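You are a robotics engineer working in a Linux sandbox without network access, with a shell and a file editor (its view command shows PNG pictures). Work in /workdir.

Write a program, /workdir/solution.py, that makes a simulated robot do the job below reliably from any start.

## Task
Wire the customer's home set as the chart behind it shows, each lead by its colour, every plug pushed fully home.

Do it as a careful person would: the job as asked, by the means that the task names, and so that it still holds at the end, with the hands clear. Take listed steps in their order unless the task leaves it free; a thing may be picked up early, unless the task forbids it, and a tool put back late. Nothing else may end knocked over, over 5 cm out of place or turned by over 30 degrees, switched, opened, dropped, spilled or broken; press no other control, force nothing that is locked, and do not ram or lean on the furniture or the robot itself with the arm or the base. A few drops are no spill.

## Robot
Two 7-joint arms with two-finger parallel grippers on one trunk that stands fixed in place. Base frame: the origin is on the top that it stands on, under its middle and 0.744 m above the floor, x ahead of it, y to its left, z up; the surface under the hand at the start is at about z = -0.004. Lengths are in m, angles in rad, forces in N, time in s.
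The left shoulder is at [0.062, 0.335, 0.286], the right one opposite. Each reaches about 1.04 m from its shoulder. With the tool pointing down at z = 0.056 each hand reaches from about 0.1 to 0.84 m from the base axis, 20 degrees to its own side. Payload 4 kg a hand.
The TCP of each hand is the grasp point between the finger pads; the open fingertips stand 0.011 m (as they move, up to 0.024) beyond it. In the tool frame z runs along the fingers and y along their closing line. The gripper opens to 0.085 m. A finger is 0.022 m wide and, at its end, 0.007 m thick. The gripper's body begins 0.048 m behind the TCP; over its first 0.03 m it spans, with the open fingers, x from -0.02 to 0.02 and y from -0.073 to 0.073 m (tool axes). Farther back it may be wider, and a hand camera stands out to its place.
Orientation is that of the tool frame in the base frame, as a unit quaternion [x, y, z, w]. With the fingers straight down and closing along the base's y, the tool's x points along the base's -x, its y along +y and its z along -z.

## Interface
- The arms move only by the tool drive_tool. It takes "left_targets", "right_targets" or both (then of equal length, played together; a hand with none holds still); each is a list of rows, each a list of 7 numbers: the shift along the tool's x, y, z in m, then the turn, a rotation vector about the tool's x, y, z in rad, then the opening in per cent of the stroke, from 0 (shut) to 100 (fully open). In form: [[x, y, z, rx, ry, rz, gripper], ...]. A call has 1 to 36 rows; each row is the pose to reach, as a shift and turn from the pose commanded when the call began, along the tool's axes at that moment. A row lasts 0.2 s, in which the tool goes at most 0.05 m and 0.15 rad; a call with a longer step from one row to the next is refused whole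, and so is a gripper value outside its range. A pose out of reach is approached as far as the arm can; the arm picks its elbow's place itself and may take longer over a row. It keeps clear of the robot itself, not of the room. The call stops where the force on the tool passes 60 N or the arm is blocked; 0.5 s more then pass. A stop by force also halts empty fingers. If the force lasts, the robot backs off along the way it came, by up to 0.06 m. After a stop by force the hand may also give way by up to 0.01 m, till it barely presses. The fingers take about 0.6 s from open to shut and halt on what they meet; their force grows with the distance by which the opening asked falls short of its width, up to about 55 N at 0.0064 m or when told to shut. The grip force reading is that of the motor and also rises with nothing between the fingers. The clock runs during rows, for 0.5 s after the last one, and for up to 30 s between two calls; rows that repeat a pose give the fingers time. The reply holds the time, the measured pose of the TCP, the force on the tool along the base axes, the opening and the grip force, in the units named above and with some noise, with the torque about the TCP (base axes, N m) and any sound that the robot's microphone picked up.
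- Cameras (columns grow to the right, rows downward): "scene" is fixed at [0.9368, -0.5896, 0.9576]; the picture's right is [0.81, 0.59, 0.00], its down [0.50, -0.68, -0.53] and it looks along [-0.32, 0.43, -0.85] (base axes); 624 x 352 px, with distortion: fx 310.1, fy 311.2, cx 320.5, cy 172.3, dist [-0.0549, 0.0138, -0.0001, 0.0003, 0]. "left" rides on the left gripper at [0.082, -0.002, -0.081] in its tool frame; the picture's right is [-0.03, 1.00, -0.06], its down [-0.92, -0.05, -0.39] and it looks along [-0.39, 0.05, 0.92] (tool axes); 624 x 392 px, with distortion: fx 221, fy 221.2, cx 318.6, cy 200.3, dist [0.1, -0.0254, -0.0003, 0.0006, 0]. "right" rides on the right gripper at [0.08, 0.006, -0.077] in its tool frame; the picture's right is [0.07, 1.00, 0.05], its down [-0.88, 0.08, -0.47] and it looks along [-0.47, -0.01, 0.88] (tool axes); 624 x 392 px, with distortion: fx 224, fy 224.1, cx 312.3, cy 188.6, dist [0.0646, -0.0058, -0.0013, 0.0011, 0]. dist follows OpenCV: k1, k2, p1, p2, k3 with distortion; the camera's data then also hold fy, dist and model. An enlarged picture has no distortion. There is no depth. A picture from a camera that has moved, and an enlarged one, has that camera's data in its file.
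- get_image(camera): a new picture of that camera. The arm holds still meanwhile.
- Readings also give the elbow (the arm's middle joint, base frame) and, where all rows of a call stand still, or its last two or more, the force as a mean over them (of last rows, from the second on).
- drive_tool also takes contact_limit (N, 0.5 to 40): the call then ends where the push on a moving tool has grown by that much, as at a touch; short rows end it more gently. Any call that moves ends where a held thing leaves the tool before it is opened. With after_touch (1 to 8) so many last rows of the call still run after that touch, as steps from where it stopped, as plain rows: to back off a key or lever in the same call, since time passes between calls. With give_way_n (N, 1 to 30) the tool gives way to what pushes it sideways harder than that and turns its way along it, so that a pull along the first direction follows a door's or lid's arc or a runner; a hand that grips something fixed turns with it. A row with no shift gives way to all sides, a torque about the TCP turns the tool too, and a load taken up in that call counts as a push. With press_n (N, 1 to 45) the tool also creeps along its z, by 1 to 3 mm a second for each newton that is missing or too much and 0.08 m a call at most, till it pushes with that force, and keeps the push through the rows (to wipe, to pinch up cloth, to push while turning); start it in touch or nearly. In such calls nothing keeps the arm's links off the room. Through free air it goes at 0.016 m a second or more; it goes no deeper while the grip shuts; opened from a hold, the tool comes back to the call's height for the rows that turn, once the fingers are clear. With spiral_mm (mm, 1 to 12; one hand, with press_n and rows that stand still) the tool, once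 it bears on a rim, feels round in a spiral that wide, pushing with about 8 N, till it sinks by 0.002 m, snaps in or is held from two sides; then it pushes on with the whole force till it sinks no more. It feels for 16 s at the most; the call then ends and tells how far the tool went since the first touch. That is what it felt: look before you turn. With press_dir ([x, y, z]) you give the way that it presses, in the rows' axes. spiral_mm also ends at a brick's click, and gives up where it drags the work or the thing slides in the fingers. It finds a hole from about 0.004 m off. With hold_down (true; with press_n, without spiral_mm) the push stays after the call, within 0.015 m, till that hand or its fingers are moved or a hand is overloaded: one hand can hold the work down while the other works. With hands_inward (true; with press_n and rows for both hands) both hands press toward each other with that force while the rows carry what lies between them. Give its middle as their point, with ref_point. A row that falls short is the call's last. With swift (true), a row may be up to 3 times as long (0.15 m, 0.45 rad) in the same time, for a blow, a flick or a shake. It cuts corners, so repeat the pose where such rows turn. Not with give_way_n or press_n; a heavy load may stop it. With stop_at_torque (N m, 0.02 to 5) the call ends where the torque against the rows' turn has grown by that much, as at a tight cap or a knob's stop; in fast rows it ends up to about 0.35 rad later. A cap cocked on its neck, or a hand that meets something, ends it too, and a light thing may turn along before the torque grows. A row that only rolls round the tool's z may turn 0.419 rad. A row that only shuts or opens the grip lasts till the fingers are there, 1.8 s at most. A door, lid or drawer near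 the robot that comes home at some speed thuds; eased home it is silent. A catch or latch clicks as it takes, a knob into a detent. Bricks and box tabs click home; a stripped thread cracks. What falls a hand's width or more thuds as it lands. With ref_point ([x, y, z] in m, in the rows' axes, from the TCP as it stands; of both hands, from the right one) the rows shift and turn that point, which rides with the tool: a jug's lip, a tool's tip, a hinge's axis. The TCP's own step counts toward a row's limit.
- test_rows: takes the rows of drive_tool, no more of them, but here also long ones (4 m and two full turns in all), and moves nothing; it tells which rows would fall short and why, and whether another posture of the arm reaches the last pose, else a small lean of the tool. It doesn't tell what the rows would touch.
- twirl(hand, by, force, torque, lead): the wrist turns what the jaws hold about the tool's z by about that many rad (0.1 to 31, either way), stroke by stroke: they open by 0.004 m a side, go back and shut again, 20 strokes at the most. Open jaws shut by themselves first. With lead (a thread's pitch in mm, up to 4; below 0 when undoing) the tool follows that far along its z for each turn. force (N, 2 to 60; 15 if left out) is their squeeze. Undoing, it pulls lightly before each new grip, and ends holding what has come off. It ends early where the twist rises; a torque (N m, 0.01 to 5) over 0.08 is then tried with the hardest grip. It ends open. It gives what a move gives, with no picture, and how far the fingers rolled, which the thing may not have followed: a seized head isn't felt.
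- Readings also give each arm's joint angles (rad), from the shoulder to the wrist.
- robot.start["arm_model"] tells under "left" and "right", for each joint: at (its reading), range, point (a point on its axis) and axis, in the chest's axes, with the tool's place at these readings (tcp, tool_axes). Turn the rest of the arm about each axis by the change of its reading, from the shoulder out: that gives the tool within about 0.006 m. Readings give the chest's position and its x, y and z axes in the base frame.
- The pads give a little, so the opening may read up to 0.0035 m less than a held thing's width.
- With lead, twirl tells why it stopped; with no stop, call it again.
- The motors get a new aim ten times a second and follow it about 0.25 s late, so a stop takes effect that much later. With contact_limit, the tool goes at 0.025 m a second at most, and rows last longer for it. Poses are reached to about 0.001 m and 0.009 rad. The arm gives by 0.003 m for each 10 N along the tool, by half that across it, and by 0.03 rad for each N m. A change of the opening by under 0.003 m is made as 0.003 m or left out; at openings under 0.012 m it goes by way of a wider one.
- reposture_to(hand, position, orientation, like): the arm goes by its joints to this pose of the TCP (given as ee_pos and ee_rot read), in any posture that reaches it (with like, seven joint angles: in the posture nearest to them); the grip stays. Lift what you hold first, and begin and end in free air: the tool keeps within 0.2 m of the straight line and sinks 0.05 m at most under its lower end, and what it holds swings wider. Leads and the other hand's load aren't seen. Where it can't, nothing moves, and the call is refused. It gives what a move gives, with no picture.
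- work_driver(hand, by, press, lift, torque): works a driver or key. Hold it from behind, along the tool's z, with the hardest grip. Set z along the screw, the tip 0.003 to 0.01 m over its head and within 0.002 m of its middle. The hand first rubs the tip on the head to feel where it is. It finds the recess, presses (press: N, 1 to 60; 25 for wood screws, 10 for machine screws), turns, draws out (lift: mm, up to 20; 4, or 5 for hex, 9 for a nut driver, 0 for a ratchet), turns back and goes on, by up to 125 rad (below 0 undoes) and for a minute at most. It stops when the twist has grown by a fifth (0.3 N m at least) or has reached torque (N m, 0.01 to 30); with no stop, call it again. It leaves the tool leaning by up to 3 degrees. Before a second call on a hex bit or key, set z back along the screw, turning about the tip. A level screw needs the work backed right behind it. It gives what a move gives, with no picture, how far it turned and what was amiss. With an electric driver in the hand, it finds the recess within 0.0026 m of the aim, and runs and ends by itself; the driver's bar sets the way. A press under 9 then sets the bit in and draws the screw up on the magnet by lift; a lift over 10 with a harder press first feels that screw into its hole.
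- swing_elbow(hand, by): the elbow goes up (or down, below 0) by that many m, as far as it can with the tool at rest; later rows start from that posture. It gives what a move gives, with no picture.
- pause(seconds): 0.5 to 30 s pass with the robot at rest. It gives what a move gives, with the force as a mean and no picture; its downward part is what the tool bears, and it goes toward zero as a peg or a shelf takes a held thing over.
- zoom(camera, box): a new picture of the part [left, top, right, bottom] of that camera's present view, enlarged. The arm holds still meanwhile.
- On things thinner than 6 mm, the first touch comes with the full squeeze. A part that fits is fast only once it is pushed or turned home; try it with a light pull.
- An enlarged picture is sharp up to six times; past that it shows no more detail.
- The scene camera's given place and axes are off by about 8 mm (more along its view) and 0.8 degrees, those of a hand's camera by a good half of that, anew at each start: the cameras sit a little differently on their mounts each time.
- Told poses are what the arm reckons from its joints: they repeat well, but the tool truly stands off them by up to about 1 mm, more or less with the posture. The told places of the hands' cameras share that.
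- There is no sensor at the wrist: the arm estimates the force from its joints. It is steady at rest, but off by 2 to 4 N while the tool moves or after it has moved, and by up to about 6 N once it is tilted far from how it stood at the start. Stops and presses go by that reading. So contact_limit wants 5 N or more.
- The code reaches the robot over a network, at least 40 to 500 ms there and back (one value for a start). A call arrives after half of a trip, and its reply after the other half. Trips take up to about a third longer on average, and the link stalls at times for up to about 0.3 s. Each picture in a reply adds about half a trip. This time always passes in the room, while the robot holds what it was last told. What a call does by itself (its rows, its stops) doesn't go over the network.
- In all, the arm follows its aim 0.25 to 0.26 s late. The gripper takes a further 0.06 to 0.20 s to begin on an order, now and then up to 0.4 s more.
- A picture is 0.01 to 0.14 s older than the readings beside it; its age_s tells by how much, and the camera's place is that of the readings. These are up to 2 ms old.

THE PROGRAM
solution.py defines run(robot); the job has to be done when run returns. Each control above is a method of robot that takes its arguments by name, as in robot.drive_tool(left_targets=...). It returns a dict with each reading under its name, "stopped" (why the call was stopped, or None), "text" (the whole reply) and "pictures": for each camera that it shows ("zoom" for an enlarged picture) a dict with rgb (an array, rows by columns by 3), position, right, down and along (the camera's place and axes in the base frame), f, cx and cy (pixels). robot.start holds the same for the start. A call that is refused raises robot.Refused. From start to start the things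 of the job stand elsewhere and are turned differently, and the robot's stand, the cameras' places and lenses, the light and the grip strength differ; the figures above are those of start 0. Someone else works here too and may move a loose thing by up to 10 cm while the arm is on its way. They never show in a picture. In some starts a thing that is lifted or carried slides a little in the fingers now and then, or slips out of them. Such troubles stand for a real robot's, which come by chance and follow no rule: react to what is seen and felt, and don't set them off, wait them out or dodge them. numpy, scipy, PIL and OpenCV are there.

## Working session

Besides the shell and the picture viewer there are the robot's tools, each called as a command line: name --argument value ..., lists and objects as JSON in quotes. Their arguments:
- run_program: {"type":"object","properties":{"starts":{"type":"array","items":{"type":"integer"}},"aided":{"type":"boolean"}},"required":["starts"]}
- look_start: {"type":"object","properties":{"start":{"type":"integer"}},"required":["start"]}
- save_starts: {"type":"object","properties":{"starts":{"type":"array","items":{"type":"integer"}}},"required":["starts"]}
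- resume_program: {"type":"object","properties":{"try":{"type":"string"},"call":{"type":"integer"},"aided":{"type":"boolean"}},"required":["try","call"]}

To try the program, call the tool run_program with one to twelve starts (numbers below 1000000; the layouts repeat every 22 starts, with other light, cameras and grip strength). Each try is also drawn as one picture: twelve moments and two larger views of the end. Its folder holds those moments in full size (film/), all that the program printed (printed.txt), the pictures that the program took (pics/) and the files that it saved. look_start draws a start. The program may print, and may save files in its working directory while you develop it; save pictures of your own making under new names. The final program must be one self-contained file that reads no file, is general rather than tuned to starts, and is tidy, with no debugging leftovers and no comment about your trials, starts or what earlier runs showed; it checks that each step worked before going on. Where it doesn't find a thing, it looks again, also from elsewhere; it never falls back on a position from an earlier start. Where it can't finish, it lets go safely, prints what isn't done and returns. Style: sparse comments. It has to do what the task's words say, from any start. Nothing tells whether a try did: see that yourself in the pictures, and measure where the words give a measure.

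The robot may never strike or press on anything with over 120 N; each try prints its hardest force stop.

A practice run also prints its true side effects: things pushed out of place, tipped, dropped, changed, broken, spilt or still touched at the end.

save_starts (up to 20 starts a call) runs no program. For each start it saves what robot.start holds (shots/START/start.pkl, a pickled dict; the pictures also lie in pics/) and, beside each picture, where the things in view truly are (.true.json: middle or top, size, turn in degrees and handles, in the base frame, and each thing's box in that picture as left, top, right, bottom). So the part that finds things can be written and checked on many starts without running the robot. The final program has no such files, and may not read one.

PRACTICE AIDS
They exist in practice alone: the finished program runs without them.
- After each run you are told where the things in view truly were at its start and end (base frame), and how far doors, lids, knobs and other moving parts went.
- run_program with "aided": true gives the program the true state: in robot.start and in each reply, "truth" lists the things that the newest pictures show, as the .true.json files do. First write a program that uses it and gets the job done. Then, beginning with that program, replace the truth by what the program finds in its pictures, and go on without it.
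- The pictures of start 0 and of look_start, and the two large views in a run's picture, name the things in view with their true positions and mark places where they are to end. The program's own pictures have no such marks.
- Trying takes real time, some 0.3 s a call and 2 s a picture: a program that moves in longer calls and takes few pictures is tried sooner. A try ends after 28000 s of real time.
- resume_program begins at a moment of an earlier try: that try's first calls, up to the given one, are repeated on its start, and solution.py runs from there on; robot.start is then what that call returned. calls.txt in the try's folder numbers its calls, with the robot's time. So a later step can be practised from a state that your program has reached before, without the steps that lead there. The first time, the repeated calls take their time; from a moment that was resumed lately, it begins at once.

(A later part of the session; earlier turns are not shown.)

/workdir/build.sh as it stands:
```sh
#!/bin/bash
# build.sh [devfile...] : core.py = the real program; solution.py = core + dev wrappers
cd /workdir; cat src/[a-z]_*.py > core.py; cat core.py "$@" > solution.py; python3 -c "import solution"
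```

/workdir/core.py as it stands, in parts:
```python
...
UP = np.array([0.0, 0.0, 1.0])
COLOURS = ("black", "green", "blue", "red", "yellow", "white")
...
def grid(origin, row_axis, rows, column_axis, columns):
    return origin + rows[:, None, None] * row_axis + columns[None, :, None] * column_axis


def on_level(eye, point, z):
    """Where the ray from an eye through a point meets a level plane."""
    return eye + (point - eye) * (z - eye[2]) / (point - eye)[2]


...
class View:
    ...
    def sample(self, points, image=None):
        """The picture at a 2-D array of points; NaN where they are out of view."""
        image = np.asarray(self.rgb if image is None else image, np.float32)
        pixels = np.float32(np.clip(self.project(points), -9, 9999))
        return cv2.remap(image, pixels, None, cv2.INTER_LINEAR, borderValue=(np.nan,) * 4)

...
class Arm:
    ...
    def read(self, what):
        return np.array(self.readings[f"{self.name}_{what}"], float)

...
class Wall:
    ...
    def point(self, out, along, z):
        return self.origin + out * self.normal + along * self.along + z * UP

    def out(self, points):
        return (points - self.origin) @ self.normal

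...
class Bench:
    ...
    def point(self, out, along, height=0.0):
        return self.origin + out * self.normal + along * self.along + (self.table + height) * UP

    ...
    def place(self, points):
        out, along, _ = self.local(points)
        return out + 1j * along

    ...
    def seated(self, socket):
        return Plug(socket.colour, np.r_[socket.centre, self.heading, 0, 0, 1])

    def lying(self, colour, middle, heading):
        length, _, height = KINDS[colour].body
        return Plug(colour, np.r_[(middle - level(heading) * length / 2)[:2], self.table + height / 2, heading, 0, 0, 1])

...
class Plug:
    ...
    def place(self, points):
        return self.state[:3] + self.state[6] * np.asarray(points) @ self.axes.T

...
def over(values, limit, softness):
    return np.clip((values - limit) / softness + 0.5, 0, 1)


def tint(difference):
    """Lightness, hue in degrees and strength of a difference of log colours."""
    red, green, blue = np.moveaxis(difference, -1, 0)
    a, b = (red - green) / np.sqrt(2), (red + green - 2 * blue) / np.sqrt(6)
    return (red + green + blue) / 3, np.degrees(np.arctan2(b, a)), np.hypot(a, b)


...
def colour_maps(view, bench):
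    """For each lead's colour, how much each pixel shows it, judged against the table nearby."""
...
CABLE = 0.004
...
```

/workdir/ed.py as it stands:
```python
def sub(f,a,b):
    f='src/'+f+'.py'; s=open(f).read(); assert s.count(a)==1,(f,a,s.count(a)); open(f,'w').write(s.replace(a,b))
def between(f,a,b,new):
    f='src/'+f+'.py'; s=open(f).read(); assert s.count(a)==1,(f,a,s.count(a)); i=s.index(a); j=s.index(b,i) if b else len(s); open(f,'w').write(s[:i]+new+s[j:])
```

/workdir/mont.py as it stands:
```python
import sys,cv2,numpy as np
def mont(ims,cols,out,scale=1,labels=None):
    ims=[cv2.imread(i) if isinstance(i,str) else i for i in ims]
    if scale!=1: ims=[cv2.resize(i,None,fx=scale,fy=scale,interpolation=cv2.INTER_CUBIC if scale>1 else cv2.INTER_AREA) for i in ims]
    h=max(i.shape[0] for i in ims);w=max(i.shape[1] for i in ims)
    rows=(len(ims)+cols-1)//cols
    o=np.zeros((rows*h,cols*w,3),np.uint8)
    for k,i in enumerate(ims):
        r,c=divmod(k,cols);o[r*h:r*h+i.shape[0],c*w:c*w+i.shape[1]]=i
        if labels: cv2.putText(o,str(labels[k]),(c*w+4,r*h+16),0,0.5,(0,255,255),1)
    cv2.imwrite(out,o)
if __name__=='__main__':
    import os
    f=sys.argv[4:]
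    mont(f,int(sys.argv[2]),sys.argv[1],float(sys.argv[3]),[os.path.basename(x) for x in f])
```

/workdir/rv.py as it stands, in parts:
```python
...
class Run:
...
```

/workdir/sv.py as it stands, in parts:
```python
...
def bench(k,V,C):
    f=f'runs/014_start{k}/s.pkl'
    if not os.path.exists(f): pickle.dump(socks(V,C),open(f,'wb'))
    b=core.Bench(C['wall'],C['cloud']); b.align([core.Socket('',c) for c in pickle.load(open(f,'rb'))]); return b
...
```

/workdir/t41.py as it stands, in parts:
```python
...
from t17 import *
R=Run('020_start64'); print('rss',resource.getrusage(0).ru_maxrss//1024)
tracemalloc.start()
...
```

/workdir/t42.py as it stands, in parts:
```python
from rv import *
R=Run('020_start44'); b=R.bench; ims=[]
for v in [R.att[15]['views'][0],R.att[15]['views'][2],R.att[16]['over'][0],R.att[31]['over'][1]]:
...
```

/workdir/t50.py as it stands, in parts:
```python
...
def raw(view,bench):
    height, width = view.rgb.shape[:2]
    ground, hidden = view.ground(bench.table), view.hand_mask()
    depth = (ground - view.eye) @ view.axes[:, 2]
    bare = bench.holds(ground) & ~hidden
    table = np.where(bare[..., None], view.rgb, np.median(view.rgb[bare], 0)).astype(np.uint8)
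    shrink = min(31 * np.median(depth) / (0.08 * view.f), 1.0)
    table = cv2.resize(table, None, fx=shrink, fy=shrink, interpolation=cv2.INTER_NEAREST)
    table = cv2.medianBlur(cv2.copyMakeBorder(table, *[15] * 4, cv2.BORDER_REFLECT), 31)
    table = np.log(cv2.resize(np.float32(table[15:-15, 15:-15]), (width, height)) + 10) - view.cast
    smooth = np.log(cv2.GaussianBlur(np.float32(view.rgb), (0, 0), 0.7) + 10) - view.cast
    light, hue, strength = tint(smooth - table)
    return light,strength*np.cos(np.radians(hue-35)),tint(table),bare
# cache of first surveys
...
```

View /workdir/v/a.png

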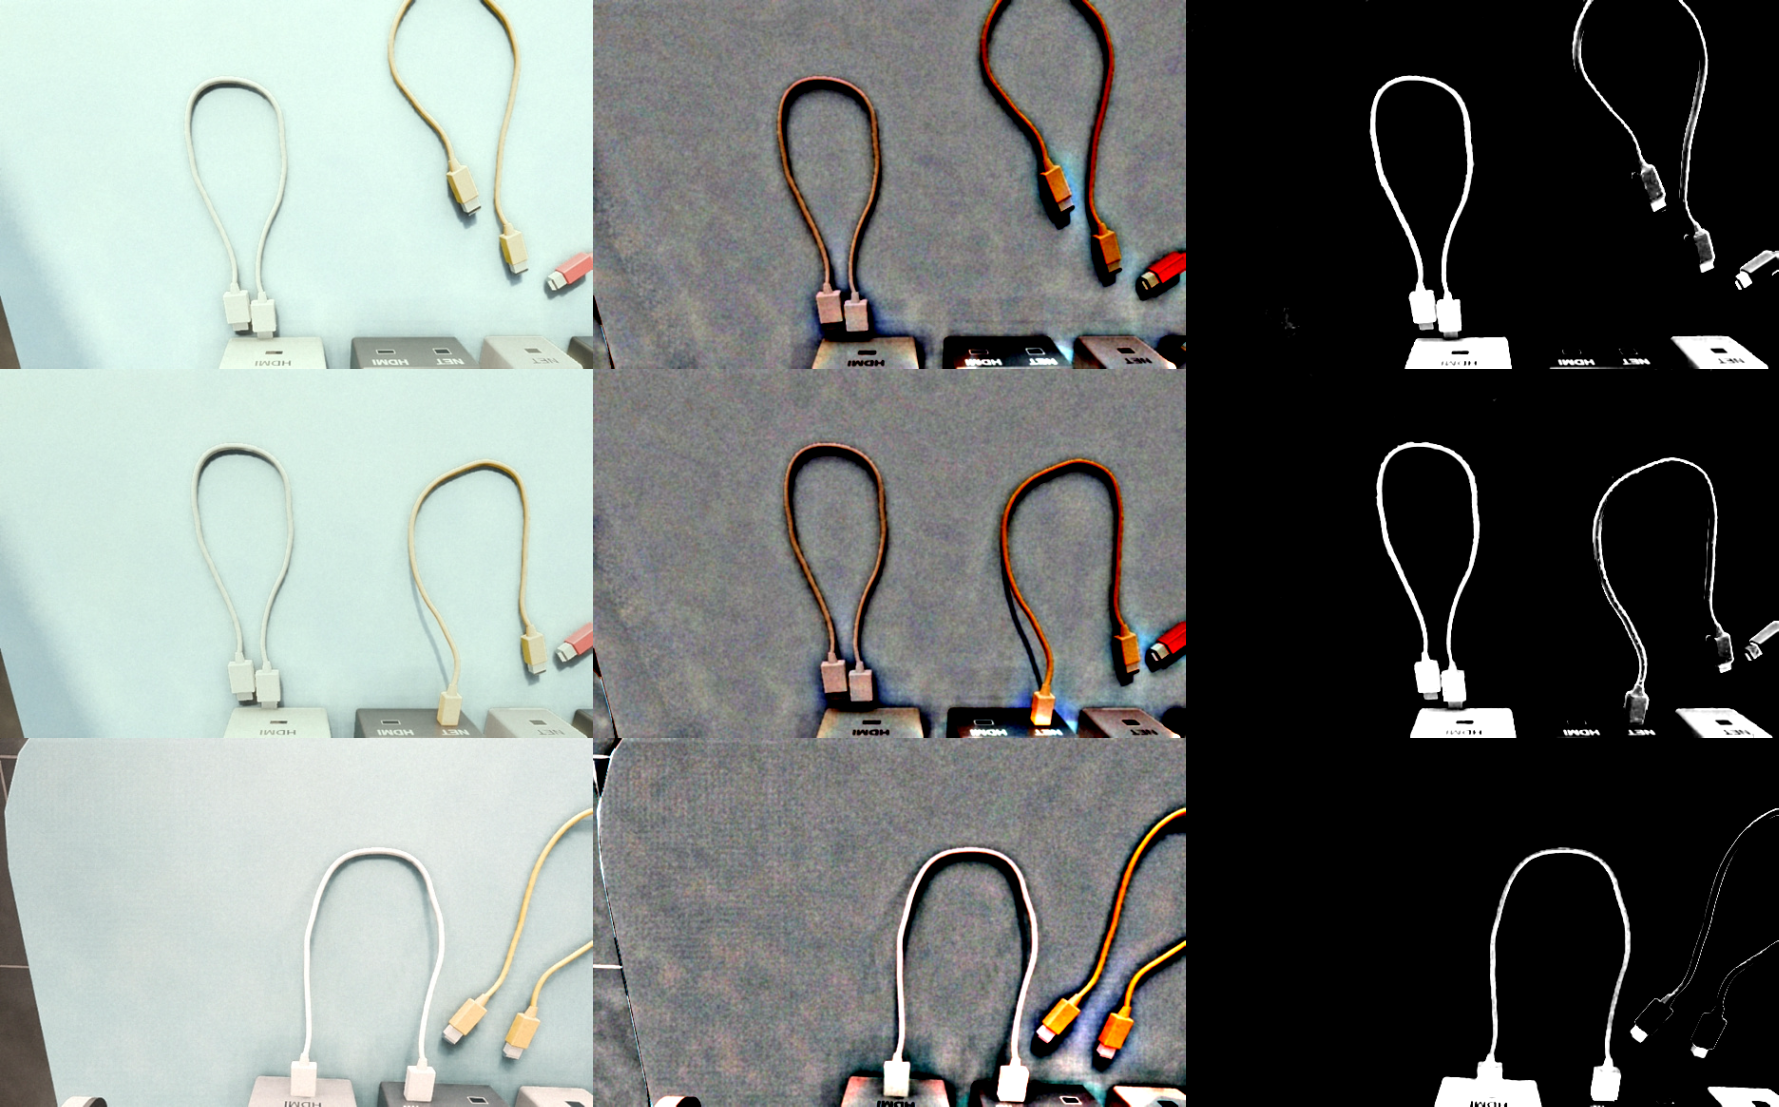

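```bash
cd /workdir && cat > t51.py <<'E'
from rv import *
exec(open('t50.py').read().split('# cache')[0].replace('return light,','return smooth,table,hue,strength,light,'))
Y=np.array([1,1,-2])/6**.5
for n,ii in(('021_start68',(0,3,12,15,20)),('020_start64',(0,)),('020_start44',(0,)),('021_start67',(0,)),('021_start76',(0,))):
  R=Run(n); b=R.bench
  for i in ii:
    P=[p for p in R.att[i]['survey']['plugs'] if p.colour in('yellow','white','red') and p.score]+([b.lying('white',b.point(0.031,0.766),b.heading)] if '68' in n else [])
    for p in P:
      V=[min(R.att[i]['over'],key=lambda v:abs((v.eye-p.middle)@b.along))]
      if np.linalg.norm(R.att[i]['attempt']['plug'].middle-p.middle)<.01: V+=R.att[i]['views'][:3]
      elif i: continue
      for v in V:
        sm,tb,hue,st,light,warm,T,bare=raw(v,b)
        G=p.place(grid(0.006*UP,np.eye(3)[0],np.linspace(.006,.02,6),np.eye(3)[1],np.linspace(-.004,.004,5))); f=lambda im:np.nanmedian(v.sample(G,im))
        print(n[9:],i,p.colour[:3],'L %d light %.2f hue %d vivid %.3f ownY %.3f tabY %.3f ownhue %d map %.2f'%(np.exp(f(T[0]))-10,f(light),f(hue),f(st+.25*np.minimum(light,0)),f(sm@Y),f(tb@Y),f(tint(sm)[1]),f(colour_maps(v,b)[p.colour])))
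E
python3 t51.py
```

```text
68 0 red L 209 light -0.37 hue 35 vivid 0.463 ownY 0.260 tabY -0.064 ownhue 31 map 1.00
68 0 red L 211 light -0.33 hue 35 vivid 0.404 ownY 0.221 tabY -0.062 ownhue 30 map 0.88
68 0 yel L 216 light -0.08 hue 62 vivid 0.141 ownY 0.082 tabY -0.060 ownhue 61 map 0.76
68 0 yel L 214 light -0.07 hue 63 vivid 0.138 ownY 0.082 tabY -0.058 ownhue 61 map 0.76
68 0 whi L 245 light -0.01 hue 55 vivid 0.046 ownY -0.017 tabY -0.057 ownhue -90 map 1.00
68 3 yel L 223 light -0.07 hue 64 vivid 0.142 ownY 0.087 tabY -0.057 ownhue 63 map 0.79
68 3 yel L 229 light -0.07 hue 63 vivid 0.138 ownY 0.083 tabY -0.058 ownhue 63 map 0.76
68 3 yel L 235 light -0.07 hue 63 vivid 0.139 ownY 0.083 tabY -0.057 ownhue 62 map 0.79
68 3 yel L 244 light -0.07 hue 63 vivid 0.142 ownY 0.081 tabY -0.062 ownhue 61 map 0.84
68 12 yel L 218 light -0.08 hue 62 vivid 0.141 ownY 0.084 tabY -0.060 ownhue 61 map 0.76
68 12 yel L 244 light -0.09 hue 63 vivid 0.134 ownY 0.082 tabY -0.057 ownhue 62 map 0.62
68 12 yel L 245 light -0.08 hue 62 vivid 0.137 ownY 0.081 tabY -0.059 ownhue 62 map 0.69
68 12 yel L 217 light -0.08 hue 61 vivid 0.144 ownY 0.082 tabY -0.061 ownhue 61 map 0.81
68 15 red L 229 light -0.36 hue 36 vivid 0.460 ownY 0.257 tabY -0.065 ownhue 31 map 1.00
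68 15 red L 225 light -0.34 hue 35 vivid 0.420 ownY 0.238 tabY -0.052 ownhue 31 map 0.97
68 15 red L 236 light -0.34 hue 35 vivid 0.436 ownY 0.247 tabY -0.055 ownhue 31 map 1.00
68 15 red L 228 light -0.34 hue 35 vivid 0.444 ownY 0.251 tabY -0.056 ownhue 31 map 1.00
68 20 yel L 227 light -0.08 hue 62 vivid 0.139 ownY 0.083 tabY -0.059 ownhue 63 map 0.71
68 20 yel L 228 light -0.08 hue 63 vivid 0.137 ownY 0.083 tabY -0.057 ownhue 63 map 0.67
68 20 yel L 231 light -0.08 hue 63 vivid 0.140 ownY 0.084 tabY -0.059 ownhue 62 map 0.76
68 20 yel L 234 light -0.08 hue 62 vivid 0.141 ownY 0.084 tabY -0.058 ownhue 62 map 0.79
64 0 red L 161 light -0.33 hue 38 vivid 0.743 ownY 0.459 tabY -0.059 ownhue 37 map 1.00
64 0 red L 195 light -0.16 hue 36 vivid 0.438 ownY 0.251 tabY -0.034 ownhue 35 map 1.00
64 0 whi L 203 light 0.14 hue 39 vivid 0.057 ownY -0.007 tabY -0.043 ownhue -151 map 1.00
64 0 whi L 200 light 0.16 hue 38 vivid 0.066 ownY -0.005 tabY -0.046 ownhue -135 map 1.00
44 0 red L 142 light -0.45 hue 46 vivid 0.933 ownY 0.687 tabY -0.072 ownhue 48 map 1.00
44 0 red L 161 light -0.48 hue 46 vivid 0.962 ownY 0.723 tabY -0.070 ownhue 48 map 1.00
44 0 red L 170 light -0.48 hue 47 vivid 0.966 ownY 0.724 tabY -0.072 ownhue 48 map 1.00
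44 0 red L 161 light -0.44 hue 46 vivid 0.931 ownY 0.690 tabY -0.073 ownhue 47 map 1.00
44 0 red L 176 light -0.13 hue 40 vivid 0.472 ownY 0.287 tabY -0.043 ownhue 40 map 1.00
44 0 yel L 169 light 0.20 hue 56 vivid 0.160 ownY 0.098 tabY -0.031 ownhue 69 map 1.00
44 0 yel L 177 light 0.15 hue 56 vivid 0.162 ownY 0.099 tabY -0.037 ownhue 70 map 1.00
44 0 whi L 173 light 0.26 hue 33 vivid 0.066 ownY -0.004 tabY -0.041 ownhue -126 map 1.00
67 0 red L 160 light -0.37 hue 42 vivid 0.878 ownY 0.572 tabY -0.086 ownhue 39 map 1.00
67 0 red L 171 light -0.36 hue 41 vivid 0.793 ownY 0.510 tabY -0.080 ownhue 38 map 1.00
67 0 yel L 197 light 0.09 hue 55 vivid 0.159 ownY 0.093 tabY -0.039 ownhue 66 map 1.00
67 0 yel L 207 light 0.10 hue 56 vivid 0.181 ownY 0.086 tabY -0.064 ownhue 65 map 1.00
67 0 whi L 210 light 0.15 hue 46 vivid 0.071 ownY -0.016 tabY -0.067 ownhue -120 map 1.00
67 0 whi L 201 light 0.16 hue 45 vivid 0.073 ownY -0.016 tabY -0.069 ownhue -116 map 1.00
67 0 whi L 222 light 0.14 hue 30 vivid 0.073 ownY -0.030 tabY -0.067 ownhue -83 map 1.00
67 0 whi L 207 light 0.16 hue 45 vivid 0.074 ownY -0.016 tabY -0.070 ownhue -117 map 1.00
67 0 whi L 211 light 0.15 hue 46 vivid 0.070 ownY -0.015 tabY -0.066 ownhue -118 map 1.00
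76 0 red L 201 light -0.45 hue 38 vivid 0.686 ownY 0.450 tabY -0.047 ownhue 37 map 1.00
76 0 red L 190 light -0.44 hue 38 vivid 0.690 ownY 0.493 tabY -0.005 ownhue 38 map 1.00
76 0 yel L 209 light 0.01 hue 66 vivid 0.307 ownY 0.235 tabY -0.048 ownhue 73 map 1.00
76 0 yel L 204 light -0.01 hue 62 vivid 0.306 ownY 0.239 tabY -0.035 ownhue 68 map 1.00
76 0 whi L 212 light 0.12 hue 37 vivid 0.092 ownY 0.004 tabY -0.051 ownhue 10 map 1.00
76 0 whi L 206 light 0.14 hue 37 vivid 0.100 ownY 0.005 tabY -0.056 ownhue 11 map 1.00
```

```bash
cd /workdir && python3 - <<'E'
from ed import *
between('f_plug','''        # Strong light washes out the leads as it does the table.''','''        maps["glare"]''','''        # Strong light washes out the leads as it does the table.
        contrast = np.interp(np.exp(table.mean(2)), (200, 248), (1, 0.22))
        yellow = np.array([1, 1, -2]) / np.sqrt(6)
        sallow = over(smooth @ yellow, np.clip(-0.8 * table @ yellow, 0.03 + 0.02 * contrast, 0.11), 0.03)
        neutral = warm / tint(table)[2].clip(0.1, 0.25)

        def band(low, high, least):
            return over(hue, low, 6) * over(high, hue, 6) * over(vivid / (0.55 + 0.45 * contrast), least, least / 2)

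        maps = {"red": band(-10, 66, 0.34) * reddish, "green": band(89, 175, 0.13), "blue": band(-150, -80, 0.14),
                "yellow": band(40, 89, 0.1 - 0.3 * np.clip(light, -0.3, 0)) * sallow * (1 - reddish)}
        plain = np.clip(1 - sum(maps.values()), 0, 1)
        maps["black"] = plain * over(0.5 * neutral - light, 0.75, 0.3) * over(-light, 0.25, 0.2)
        maps["white"] = plain * over(warm / contrast + 0.4 * light, 0.085, 0.06) * over(light, -0.2, 0.2)
''')
E
./build.sh devlog.py
cat > t48.py <<'E'
# tracer prototype
from rv import *
import glob,time
STRIDE,CORD=0.005,0.375
def follow_cable(view, bench, plug, mate=None):
    maps = colour_maps(view, bench)
    likely = np.maximum(cv2.GaussianBlur(maps[plug.colour], (0, 0), 1.3), 0.55 * np.max([maps[c] for c in COLOURS], 0))
    def end(plug):
        middle, tail = (bench.place(on_level(view.eye, p, bench.table + CABLE / 2)) for p in (plug.middle, plug.tail))
        return tail, STRIDE * np.exp(1j * np.angle(tail - middle))
    start, way = end(plug)
    goal, back = end(mate or plug)
    paths, costs, best = np.array([[start - way, start]]), np.zeros(1), (np.inf, None)
    bends = np.linspace(-0.6, 0.6, 11)
    for left in np.arange(CORD, -0.05, -STRIDE):
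        ways = np.outer(paths[:, -1] - paths[:, -2], np.exp(1j * bends))
        ends = paths[:, -1:] + ways
        seen = np.nan_to_num(view.sample(spot(bench,ends), likely), nan=0.55) * (ends.real > -0.01)
        costs, ends, ways = (costs[:, None] + 0.8 - seen + 2 * bends ** 2).ravel(), ends.ravel(), ways.ravel()
        short = np.abs(ends - goal) * bool(mate)
        order = np.argsort(costs + 300 * np.maximum(short - left - 0.03, 0))
        cells = np.round(ends / 0.004) + np.pi * np.round(np.angle(ways) / 0.3)
        kept = order[np.sort(np.unique(cells[order], return_index=True)[1])[:1200]]
        final = costs + (left / 0.02) ** 2 + 300 * short + 400 * np.abs(ways + back) * bool(mate)
        paths, costs = np.c_[paths[kept // len(bends)], ends[kept]], costs[kept]
        if final[kept].min() < best[0]:
            best = final[kept].min(), paths[final[kept].argmin(), 1:]
    return best[1]
def spot(b,z): return b.point(z.real[...,None],z.imag[...,None],CABLE/2)
def cross(a,b): return (np.conj(a)*b).imag
def crossings(view,bench,leads,trace):
    lines=[]
    for ends in leads:
        heads=[[bench.place(p.middle).imag*1j-0.1, bench.place(on_level(view.eye,p.state[:3],bench.table+CABLE/2))] for p in ends]
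        lines.append(np.r_[heads[0],trace(view,ends),heads[1][::-1]])
    a,b=lines; da,db,apart=np.diff(a)[:,None],np.diff(b),b[:-1]-a[:-1,None]
    turn_=cross(da,db)+1e-15; s,t=cross(apart,db)/turn_,cross(apart,da)/turn_
    maps=colour_maps(view,bench); upper=maps[leads[0][0].colour]-maps[leads[1][0].colour]; out=[]
    for i,j in np.argwhere((s>=0)&(s<1)&(t>=0)&(t<1)):
        at=a[i]+s[i,j]*da[i,0]
        probe=at+np.outer([da[i,0]/abs(da[i,0]),db[j]/abs(db[j])],np.linspace(-0.002,0.002,5))
        vote=np.nan_to_num(view.sample(spot(bench,probe),upper)).mean()
        va,vb=i in(0,len(a)-2),j in(0,len(b)-2)
        out.append((at,np.sign(turn_[i,j]),vote,va,vb))
    return out
def plugs_of(R,i):
    a=R.att[i]; b=R.bench; S=a['survey']; P={n:p for n,p in zip(S['numbers'],S['plugs'])}
    for n,f in enumerate(S['filled']):
        if f: P[n]=b.seated(b.sockets[n])
    return P
if __name__=='__main__':
  for x in sys.argv[1:]:
    n,k,ii=x.split(':'); R=Run(n+'_start'+k); b=R.bench
    for i in (range(*map(int,ii.split('-'))) if '-' in ii else map(int,ii.split(','))):
        if 'survey' not in R.att[i]: continue
        P=plugs_of(R,i); o=''; L={c:tuple(P[n] for n in sorted(P) if P[n].colour==c) for c in COLOURS}; L={c:e for c,e in L.items() if len(e)==2}
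        trace=functools.cache(lambda v,e:follow_cable(v,b,*e))
        for c,d in itertools.combinations(L,2):
            mids=[np.mean([p.place([0.1,0,0]) for p in L[e]],0) for e in(c,d)]
            if np.linalg.norm(mids[0]-mids[1])>0.33: continue
            v=min(R.att[i]['over'],key=lambda v:abs((v.eye-np.mean(mids,0))@b.along)); X=crossings(v,b,(L[c],L[d]),trace)
            if X:
                votes=np.array([1. if x[3] else -1. if x[4] else x[2] for x in X]); tops=np.sign(votes+0.3*np.sign(votes.sum())); lam=sum(x[1]*t for x,t in zip(X,tops))
                if abs(lam)>1 or np.abs(votes).min()<0.4 or len(set(tops))>1 or i==0: o+=' %s/%s L%d[%s]'%(c[:3],d[:3],lam,' '.join('V' if x[3] else '-V' if x[4] else '%.1f'%x[2] for x in X))
        print(k,i,o)
E
time python3 t48.py 021:76:0-32 021:79:0-45-2
```

```text
76 0  red/yel L2[-0.9 0.9]
76 1  red/yel L2[-0.9 0.9]
76 2  red/yel L2[-0.9 1.0]
76 3  red/yel L2[-0.9 0.9]
76 4  bla/gre L2[V -0.8] red/yel L2[-0.9 0.8]
76 5  red/yel L2[-0.8 0.9]
76 6  bla/gre L0[V V -1.0 -1.0] red/yel L2[-0.9 0.9]
76 7  red/yel L2[-1.0 0.8]
76 8  red/yel L2[-1.0 0.9]
76 9  red/yel L2[-0.9 0.9]
76 10  bla/gre L0[V V -1.0 -1.0] red/yel L2[-1.0 0.9]
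76 11  red/yel L2[-1.0 1.0]
76 12  red/yel L2[-1.0 0.9]
76 13  red/yel L2[-1.0 1.0]
76 14  red/yel L2[-0.9 1.0]
76 15  red/yel L2[-0.8 0.9]
76 16  red/yel L2[-0.9 1.0]
76 17  red/yel L2[-1.0 1.0]
76 18  red/yel L2[-1.0 0.9]
76 19  red/yel L2[-0.9 1.0]
76 20  red/yel L2[-0.9 1.0]
76 21  blu/red L1[V -1.0 -1.0] red/yel L2[-1.0 1.0]
76 22  blu/yel L2[-1.0 1.0 0.7 1.0] red/yel L2[-0.9 1.0]
76 23  blu/yel L2[-1.0 1.0 0.6 1.0] red/yel L2[-1.0 1.0]
76 24  blu/yel L2[-0.9 0.9 0.7 1.0] red/yel L2[-1.0 1.0]
76 25  blu/yel L2[-0.9 0.9 0.8 1.0] red/yel L2[-0.9 1.0]
76 26  blu/yel L2[-0.9 0.8 0.8 1.0] red/yel L2[-1.0 1.0]
76 27  blu/yel L2[-0.9 0.9 0.8 1.0] red/yel L2[-1.0 1.0]
76 28  blu/yel L2[-0.8 0.8 0.7 1.0] red/yel L2[-1.0 1.0]
76 29  blu/yel L2[-0.9 0.8 0.7 1.0] red/yel L2[-1.0 1.0]
76 30  blu/yel L0[-0.9 0.9 0.8 -0.7] red/yel L2[-0.9 0.9]
76 31  red/yel L2[-1.0 0.9]
79 0  gre/blu L0[0.0 1.0] red/yel L-2[1.0 -1.0]
79 2  gre/blu L0[0.0 1.0] red/yel L-2[1.0 -1.0]
79 4  gre/blu L2[-1.0 1.0] red/yel L-2[0.8 -1.0]
79 6  gre/blu L2[-1.0 0.9] red/yel L-2[1.0 -1.0]
79 8  bla/blu L0[0.1 0.8] gre/blu L2[-1.0 1.0] red/yel L-2[0.8 -1.0]
79 10  gre/blu L2[-1.0 1.0] red/yel L-2[0.9 -1.0]
79 12  bla/blu L0[0.0 -1.0] gre/blu L2[-0.9 1.0] red/yel L-2[0.9 -1.0]
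79 14  bla/gre L-2[V -V -V -1.0] gre/blu L2[-1.0 1.0] red/yel L-2[1.0 -1.0]
79 16  gre/blu L2[-0.9 0.8] red/yel L-2[0.8 -1.0]
79 18  gre/blu L2[-1.0 1.0] red/yel L-2[0.9 -1.0]
79 20  gre/blu L2[-1.0 0.9] red/yel L-2[0.9 -1.0]
79 22  gre/blu L2[-1.0 0.9] red/yel L-2[0.8 -1.0]
79 24  gre/blu L2[-1.0 0.9] red/yel L-2[0.8 -1.0]
79 26  gre/blu L2[-1.0 1.0] red/yel L-2[1.0 -1.0]
79 28  gre/blu L2[-1.0 0.9] red/yel L-2[1.0 -1.0]
79 30  gre/blu L2[-1.0 1.0] red/yel L-2[1.0 -1.0]
79 32  gre/blu L2[-1.0 0.9] red/yel L-2[0.9 -1.0]
79 34  gre/blu L2[-1.0 0.9] red/yel L-2[1.0 -1.0]
79 36  gre/blu L2[-1.0 1.0] blu/red L-2[0.8 -1.0] red/yel L-2[0.8 -1.0]
79 38  gre/blu L2[-1.0 1.0] blu/red L-2[0.8 -1.0] red/yel L-2[0.9 -1.0]
79 40  gre/blu L2[-1.0 0.9] blu/red L-2[0.8 -1.0] red/yel L-2[1.0 -1.0]
79 42  bla/blu L0[-1.0 -1.0 1.0 1.0] gre/blu L2[-1.0 1.0] blu/red L-2[0.8 -1.0] red/yel L-2[0.9 -1.0]
79 44  bla/blu L-2[0.7 -V] gre/blu L2[-1.0 1.0] blu/red L-2[0.8 -1.0] red/yel L-2[0.9 -1.0]
real	2m42.442s
user	2m39.436s
sys	0m1.162s
```

```bash
cd /workdir && (python3 t48.py 021:66:0,4,8,12 021:67:0,4,8,12,16,20 021:68:0,1,2,6,12 021:69:0,4,8,12 021:71:0,4,8,12 021:74:0,4,8,12,16,20,24 021:80:0,4,8,12,16,20,24 021:86:0,4,8,12,16 > v/o1.txt &  python3 t48.py 020:48:0,4,8,12 020:50:0,4,8,12 020:51:0,4,8,12,16 020:53:0,4,8,12,16 020:55:0,4,8,12,16 020:56:0,4,8,12,16 020:59:0,4,8,12,16 020:65:0,4,8,12,16 020:54:0 > v/o2.txt; wait); cat v/o1.txt v/o2.txt | grep L
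```

```text
67 0  bla/gre L-2[0.8 -1.0] blu/red L2[-1.0 1.0] red/yel L0[-1.0 -1.0]
67 4  bla/gre L-2[1.0 -1.0] blu/red L2[-1.0 0.9]
67 8  bla/gre L0[0.0 -1.0] blu/red L2[-0.9 0.9]
67 12  bla/gre L0[0.0 -1.0] blu/red L2[-0.9 0.7]
67 16  bla/gre L-2[-1.0 1.0] blu/red L2[-0.9 0.7]
67 20  bla/gre L-3[-1.0 1.0 -1.0]
68 0  gre/blu L1[-0.9]
68 1  gre/blu L2[-0.9 1.0] blu/red L0[0.6 0.0]
68 2  gre/blu L2[-1.0 1.0] blu/red L0[0.9 -0.3]
68 6  gre/blu L2[-0.9 0.8] gre/red L-2[1.0 -V]
68 12  gre/blu L2[-0.9 0.9] gre/red L-2[0.8 -V -1.0 -V] blu/whi L1[1.0 0.0 1.0 1.0 1.0]
69 0  red/yel L0[1.0 1.0]
71 0  gre/blu L0[V V]
74 0  red/yel L2[-V V] yel/whi L-2[1.0 -0.6]
74 8  red/yel L2[-V V] yel/whi L-2[1.0 -0.9]
74 12  red/yel L2[-V V] yel/whi L-2[1.0 -0.9]
74 16  red/yel L2[-V V] yel/whi L-2[1.0 -1.0]
74 20  yel/whi L-2[1.0 -0.8]
74 24  yel/whi L-2[1.0 -0.9]
80 0  blu/red L0[0.9 0.8] red/yel L0[-1.0 -1.0]
80 20  blu/red L0[0.0]
86 0  gre/blu L-1[V V V]
48 0  gre/blu L0[-1.0 -1.0]
50 0  yel/whi L0[1.0 1.0]
50 8  bla/gre L-2[0.8 1.0 -V V]
50 12  bla/gre L-2[0.8 1.0 -V V]
51 4  bla/gre L-2[V -V]
51 16  bla/gre L-2[V -V]
53 0  gre/blu L0[1.0 0.8]
55 0  bla/gre L2[-V V]
56 0  gre/blu L-1[V]
59 0  bla/gre L-2[1.0 -1.0] gre/blu L0[1.0 V] yel/whi L-2[1.0 -1.0]
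59 4  bla/gre L-2[0.9 -1.0] yel/whi L-2[1.0 -0.7]
59 8  yel/whi L-2[1.0 -0.6]
59 12  yel/whi L-2[1.0 -0.8]
59 16  yel/whi L-2[0.9 -0.6]
65 0  bla/gre L0[-V -1.0] bla/blu L0[-1.0 -1.0] bla/red L0[-V -V] bla/yel L2[-V V] blu/red L-1[-0.9]
54 0  red/yel L2[-0.8 1.0]
```

```bash
cd /workdir && python3 rv.py 021_start66 021_start67 021_start69 021_start71 021_start74 021_start80 021_start86 | cut -c1-190
```

```text
== 021_start66 L0 cpu [189] t [1530.4] gre2:22 blu8:22 bla3:22 bla1:28 gre0:22 red4:22 red5:22 whi10:28 blu7:22 yel6:28 yel9:22 whi11:22 
0 n89 r red(55,405|2) s0.8>4!340 i0.9 z6 st14(64,345|1) c1.5 t0.08 w14.0
2 n154 r green(107,71|43) s0.8>0!40 i0.8 z9 st14(64,45|4) c1.6 t0.26 w14.0
3 n181 r red(58,472|-3) s0.8>5!400 i0.9 z6 st14(64,394|0) c1.6 t0.15 w14.0
6 n286 r blue(53,266|57) s0.8>7!440 i0.9 z7 st14(64,444|5) c1.5 t0.08 w14.0
14 n582 r yellow(24,440|8) s1.0>9 i1.0 z7 st3(55,582|2) c3.1 t0.34 w6.4
16 n651 l white(-11,792|-2) s0.7>11!740 i1.0 z6 st3(60,739|-1) c2.1 t0.00 w2.8
18 n707 FINAL min0.58 gap-1.0,-0.3
   n 19 {}
== 021_start67 L1 cpu [336] t [2360.2] blu8:22 bla1:28 bla3:28 gre2:22 gre0:36 red4:22 blu7:22 red5:22 yel9:16 whi10:28 yel6:22 
0 n103 l white(140,657|2) s0.9>10!657 i0.9 z6 st20(62,675|0) c1.8 t0.37 w20.4
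1 n134 l white(182,766|-58) s0.8>11!740 i0.8 z9 st20(62,746|-5) c2.3 t0.56 w21.3
2 n161 l yellow(172,540|-53) s0.8>6!560 i0.8 z8 st14(71,560|-1) c2.6 t0.55 w14.8
3 n193 r blue(115,377|30) s0.9>8!320 i0.8 z6 st14(64,313|2) c1.7 t0.37 w14.8
4 n223 r black(52,6|17) s1.0>1!80 i1.0 z6 st11(64,73|1) c1.5 t0.08 w11.5
5 n250 l red(90,473|-42) s1.0>4!360 i1.0 z6 st4 c2.3 t0.45 w7.3 !! the fingers closed to 0.0073 m
6 n275 l white(62,746|-9) s1.0>11 i0.9 z6 SQ c0.0 t0.08 w20.4 ih0.89[-0.4] P 7.3/10 6.9/16 7.6/9 7.2/14 7.8/8 6.7/12 6.4/20 4.5/22 0.4/26* 0.3/27* seat0.7[0.3,-0.5]
7 n324 l red(91,474|-44) s1.0>4!360 i1.0 z6 st3(53,416|-6) c2.0 t0.45 w2.0
8 n359 r red(49,403|12) s1.0>4!360 i1.0 z6 st14(64,365|1) c1.6 t0.15 w14.8
9 n386 l yellow(99,648|-15) s0.8>9!620 i0.8 z6 st14(63,614|-7) c1.6 t0.21 w14.8
10 n412 l red(80,503|-25) s1.0>5!420 i1.0 z6 st14(64,414|-2) c1.7 t0.21 w14.8
12 n484 r blue(85,267|48) s0.9>7!320 i0.8 z6 st14(64,315|4) c1.6 t0.21 w14.8
13 n515 r green(72,187|-5) s0.8>2!260 i0.8 z6 st14(56,254|0) c3.0 t0.21 w14.8
15 n580 r green(75,170|-6) s0.9>0 i0.9 z7 st14(57,17|0) c2.1 t0.08 w14.8
20 n761 r red(61,421|-34) s1.0>5!380 i1.0 z6 st14(62,376|-17) c2.3 t0.20 w15.1
23 n863 l yellow(72,561|-27) s0.8>6 i0.8 z6 SQ c0.8 t0.26 w14.8 ih0.74[-1.4]
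27 n999 FINAL min0.74 gap-1.2,0.1
   n 28 {}
== 021_start69 L3 cpu [270] t [1743.2] red4:16 gre2:22 bla3:16 whi11:28 bla1:28 gre0:22 yel9:16 whi10:0 blu8:16 yel6:22 blu7:22 red5:22 
0 n91 l white(186,678|12) s1.0>10!660 i1.0 z6 st20(65,665|1) c1.8 t0.55 w20.1
1 n123 r blue(139,340|-35) s0.8>8!380 i0.8 z6 st14(67,381|-3) c2.0 t0.45 w14.4
2 n158 r green(81,150|-11) s0.9>0!80 i0.8 z6 st14(65,86|-1) c1.5 t0.08 w14.4
4 n221 l yellow(97,574|-21) s0.9>6!540 i0.9 z6 st14(62,546|-2) c1.6 t0.26 w14.4
5 n255 r blue(31,295|-16) s0.8>7!340 i0.9 z6 st14(65,335|-1) c1.6 t0.08 w14.4
9 n402 r black(23,28|32) s0.9>1!-19 i0.9 z6 st11(61,-14|1) c1.9 t0.00 w11.1
10 n428 r green(59,86|19) s0.8>0!60 i0.9 z6 st14(50,53|9) c1.5 t0.08 w14.4
13 n532 r blue(70,380|-2) s0.8>8!440 i0.8 z6 st14(50,410|0) c1.6 t0.15 w14.4
14 n559 r yellow(62,545|-6) s0.9>6!520 i0.9 z6 st14(49,526|-2) c1.7 t0.37 w14.4
15 n591 r red(54,480|-50) s1.0>5!300 i0.9 z6 st14(65,295|-25) c1.7 t0.13 w14.4
17 n653 r yellow(48,526|-1) s0.9>6!460 i0.9 z6 st14(65,454|0) c1.6 t0.21 w14.4
23 n859 FINAL min0.62 gap-0.9,0.1
   n 24 {}
== 021_start71 L5 cpu [302] t [1767.4] whi11:22 gre2:28 bla3:28 bla1:28 gre0:16 red4:36 yel9:16 whi10:46 blu8:22 yel6:16 blu7:22 red5:22 
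0 n85 r green(166,350|-16) s0.8>2!300 i0.9 z6 st14(68,294|-1) c1.8 t0.55 w14.4
1 n116 l yellow(159,556|0) s0.8>6!560 i0.9 z6 st14(65,563|0) c1.7 t0.45 w14.4
3 n184 r green(152,188|12) s0.8>0!80 i0.8 z6 st14(64,85|1) c1.7 t0.37 w14.4
4 n222 r blue(93,350|-41) s0.9>8!380 i0.9 z6 st14(64,377|-3) c1.7 t0.37 w14.4
5 n253 l red(80,479|-3) s0.9>4!420 i0.9 z6 st14(64,426|0) c1.6 t0.15 w14.4
6 n283 l red(93,508|-10) s0.9>5!480 i0.9 z6 st14(64,474|-1) c1.6 t0.21 w14.4
7 n310 r black(85,12|-23) s0.8>3!40 i0.8 z6 st11(64,40|-2) c1.6 t0.15 w11.2
9 n376 r blue(42,248|13) s0.8>7!340 i0.8 z6 st14(64,327|1) c1.5 t0.08 w14.4
10 n403 l yellow(65,562|-1) s0.8>6!520 i0.9 z6 st14(64,526|0) c1.5 t0.08 w14.4
12 n466 r green(64,86|10) s0.9>0!60 i0.9 z6 st14(64,53|9) c1.5 t0.08 w14.4
18 n681 r red(61,467|-48) s0.9>5!280 i1.0 z6 st14(125,299|-24) c1.7 t0.15 w14.8
19 n708 l yellow(64,525|-4) s0.8>6!440 i0.9 z6 st14(64,446|0) c1.5 t0.08 w14.4
24 n877 FINAL min0.50 gap-0.7,0.1
   n 25 {}
== 021_start74 L8 cpu [339] t [2438.3] gre2:16 whi11:28 yel9:22 bla3:28 gre0:22 bla1:22 blu8:22 red4:28 red5:16 yel6:22 blu7:22 
0 n89 r black(113,25|-21) s1.0>1!0 i0.8 z6 st11(68,6|-2) c1.6 t0.21 w11.6
1 n116 r blue(48,305|-3) s0.9>7!340 i0.9 z6 st14(64,335|-4) c1.5 t0.08 w14.8
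3 n179 l white(56,642|-7) s1.0>10 i1.0 z5 SQ c0.0 t0.08 w20.4 ih0.82[-0.3] P 6.1/9 4.5/14 4.5/22 4.3/28 4.1/30 3.7/29 seat1.1[3.4,0.2]
4 n211 AGAIN 10 w20.8 P 3.5/8 3.5/14 3.4/20 3.3/26 -0.7/27* -0.7/27* seat1.1[-0.8,-0.1]
8 n355 r green(50,116|11) s0.9>0!60 i0.9 z6 st14(64,65|1) c1.5 t0.08 w14.8
9 n382 r black(72,19|43) s1.0>1!120 i0.9 z5 st11(64,125|4) c1.6 t0.15 w11.6
10 n409 r blue(65,334|-5) s0.9>7!300 i0.9 z6 st14(58,295|-5) c1.7 t0.08 w14.8
13 n510 r blue(58,294|0) s0.9>7!340 i0.9 z6 st14(69,336|0) c1.9 t0.08 w14.8
14 n537 r blue(33,386|0) s0.9>8!480 i0.9 z6 st14(79,466|0) c1.7 t0.15 w14.8
15 n564 r red(26,433|-7) s0.9>4!380 i0.9 z6 st14(64,386|0) c1.5 t0.08 w14.8
16 n591 r red(61,384|2) s0.9>4!420 i1.0 z6 st14(79,415|0) c1.5 t0.08 w14.8
17 n618 r red(77,413|0) s0.9>4!380 i0.9 z6 st14(49,386|0) c1.6 t0.15 w14.8
18 n645 r red(50,385|2) s0.9>4!420 i1.0 z6 st14(65,415|0) c1.5 t0.08 w14.8
19 n672 r red(63,413|-4) s0.9>4!380 i1.0 z6 st14(82,386|-4) c0.9 t0.08 w14.8
20 n699 r yellow(110,521|28) s0.8>6!540 i0.9 z6 st14(64,541|13) c1.6 t0.30 w14.8
21 n727 r blue(63,336|11) s0.9>7!300 i0.9 z6 st14(67,293|1) c0.9 t0.08 w14.8
22 n754 r red(81,385|0) s0.9>4!360 i0.9 z6 st14(61,354|0) c1.1 t0.15 w14.8
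23 n781 r blue(76,463|-28) s0.8>8!420 i0.9 z6 st14(64,414|-2) c1.4 t0.21 w14.8
24 n811 r red(52,501|-27) s1.0>5!460 i1.0 z6 st14(61,454|-2) c0.8 t0.15 w14.8
26 n880 r blue(65,298|41) s0.9>7!400 i0.9 z6 st14(64,404|4) c1.5 t0.08 w14.8
28 n945 r blue(49,395|11) s0.9>7!320 i0.9 z6 st14(62,325|1) c1.5 t0.08 w14.8
29 n972 r red(52,451|-50) s0.9>5!380 i1.0 z6 st14(65,386|-5) c1.5 t0.08 w14.8
30 n1001 r blue(81,324|39) s0.9>7!440 i0.9 z6 st14(64,441|19) c1.6 t0.15 w14.8
34 n1132 FINAL min0.76 gap-1.0,-0.3
   n 35 {}
== 021_start80 L14 cpu [365] t [2730.1] bla1:28 bla3:22 whi11:36 gre2:22 gre0:36 blu8:22 red4:36 red5:16 blu7:22 yel9:16 whi10:22 yel6:22 
0 n150 r green(76,172|32) s0.9>0!80 i0.8 z6 st14(65,85|3) c1.5 t0.08 w14.1
1 n180 l white(136,746|44) s1.0>10!640 i1.0 z6 st4(69,640|7) c2.6 t0.56 w2.9
2 n209 r blue(49,320|69) s0.8>8!360 i0.9 z6 st14(59,358|6) c1.9 t0.08 w14.1
3 n240 r green(26,232|-26) s0.8>2!160 i0.9 z6 st14(62,166|-2) c1.8 t0.13 w14.1
4 n267 r black(92,15|-18) s0.9>3 i0.9 z5 st11(48,204|-1) c1.7 t0.08 w11.2
5 n294 r green(61,86|22) s0.8>0!60 i0.8 z6 st14(64,53|2) c1.5 t0.08 w14.1
8 n396 l red(95,486|9) s1.0>5!460 i1.0 z6 st14(65,465|1) c1.6 t0.26 w14.1
9 n424 l yellow(39,553|-22) s1.0>6!520 i1.0 z6 st14(64,526|-2) c1.5 t0.08 w14.1
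10 n453 l white(68,649|-3) s1.1>10!680 i1.0 z6 st20(65,690|0) c1.5 t0.08 w19.5
12 n519 l yellow(61,579|-14) s0.9>9!640 i1.0 z7 st14(64,644|-1) c1.5 t0.08 w14.1
13 n546 l yellow(60,528|15) s0.9>6!600 i0.9 z7 st14(64,595|7) c1.5 t0.08 w14.1
14 n574 r blue(58,359|11) s0.8>8!520 i0.9 z7 st14(94,364|5) c1.6 t0.15 w14.1
15 n600 r blue(94,366|6) s0.9>8!520 i0.9 z7 st14(49,370|3) c1.6 t0.21 w14.1
18 n703 r blue(50,372|4) s0.9>8!520 i0.9 z7 st14(108,436|4) c1.5 t0.08 w14.1
19 n732 r red(30,409|-6) s1.0>4!340 i1.0 z7 st14(64,346|-6) c1.5 t0.08 w14.1
20 n761 l blue(104,435|-10) s0.8>8!520 i0.8 z7 st14(61,514|0) c1.2 t0.37 w14.1
21 n787 l red(63,466|11) s1.0>5!400 i1.0 z7 st14(64,405|5) c1.6 t0.21 w14.1
23 n855 l yellow(63,594|0) s0.9>6!540 i0.9 z7 st14(63,545|0) c1.5 t0.08 w14.1
24 n882 r blue(92,294|60) s0.8>7!460 i0.8 z7 st14(64,458|5) c1.6 t0.26 w14.1
31 n1133 FINAL min0.73 gap-0.9,-0.0
   n 32 {}
== 021_start86 L20 cpu [312] t [2061.1] yel9:16 whi10:22 bla3:22 gre2:22 bla1:28 gre0:22 blu7:22 red4:36 red5:22 yel6:22 blu8:22 
0 n89 r green(214,161|-21) s0.9>0!120 i0.9 z6 st14(58,125|-3) c2.3 t0.56 w14.5
1 n121 r blue(80,211|-44) s0.9>7!240 i0.9 z6 st14(50,236|-4) c1.5 t0.08 w14.5
2 n151 r green(209,225|-47) s0.9>2!180 i0.9 z6 st14(64,186|-7) c3.0 t0.56 w14.9
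3 n188 r red(66,427|-42) s1.0>4!360 i1.0 z6 st14(67,366|-4) c1.8 t0.30 w14.5
4 n220 l yellow(69,566|1) s0.9>6!540 i0.9 z6 st14(49,533|0) c1.6 t0.15 w14.5
5 n246 l white(91,688|20) s0.9>11 i1.0 z6 st20(56,736|1) c2.0 t0.08 w20.1
8 n348 l white(56,726|-34) s1.0>11 i1.0 z6 SQ c0.0 t0.08 w20.1 ih0.59[0.1] P 6.8/9 6.0/15 4.1/19 4.0/28 3.5/28 3.0/28 seat0.5[2.8,-0.3]
9 n379 AGAIN 11 w20.1 P 2.8/7 2.8/11 2.8/18 2.7/23 0.3/26* 0.3/23* seat0.6[0.3,0.3]
10 n412 r red(81,479|-33) s0.9>5!420 i1.0 z6 st14(65,426|-4) c1.8 t0.25 w14.5
11 n442 r blue(58,282|-4) s0.9>8!480 i0.9 z6 st14(63,467|-2) c1.5 t0.08 w14.5
12 n471 r black(23,-36|20) s1.1>1!20 i1.0 z5 st11(65,17|2) c1.6 t0.10 w11.2
13 n500 r red(66,366|-7) s0.9>4!320 i1.0 z6 st14(65,326|-6) c1.5 t0.08 w14.5
14 n529 r green(75,128|-16) s0.9>0!-39 i0.9 z6 st14(64,-33|-8) c1.5 t0.08 w14.5
15 n556 r black(33,69|0) s1.0>3!120 i0.9 z5 st11(65,123|0) c1.5 t0.08 w11.2
16 n583 r green(86,161|-21) s0.9>2!80 i0.9 z6 st14(64,74|-2) c1.5 t0.08 w14.5
21 n761 r red(63,426|-7) s1.0>5!380 i1.0 z6 st14(68,386|-3) c1.6 t0.15 w14.5
27 n973 FINAL min0.59 gap-1.0,0.2
   n 28 {}
```

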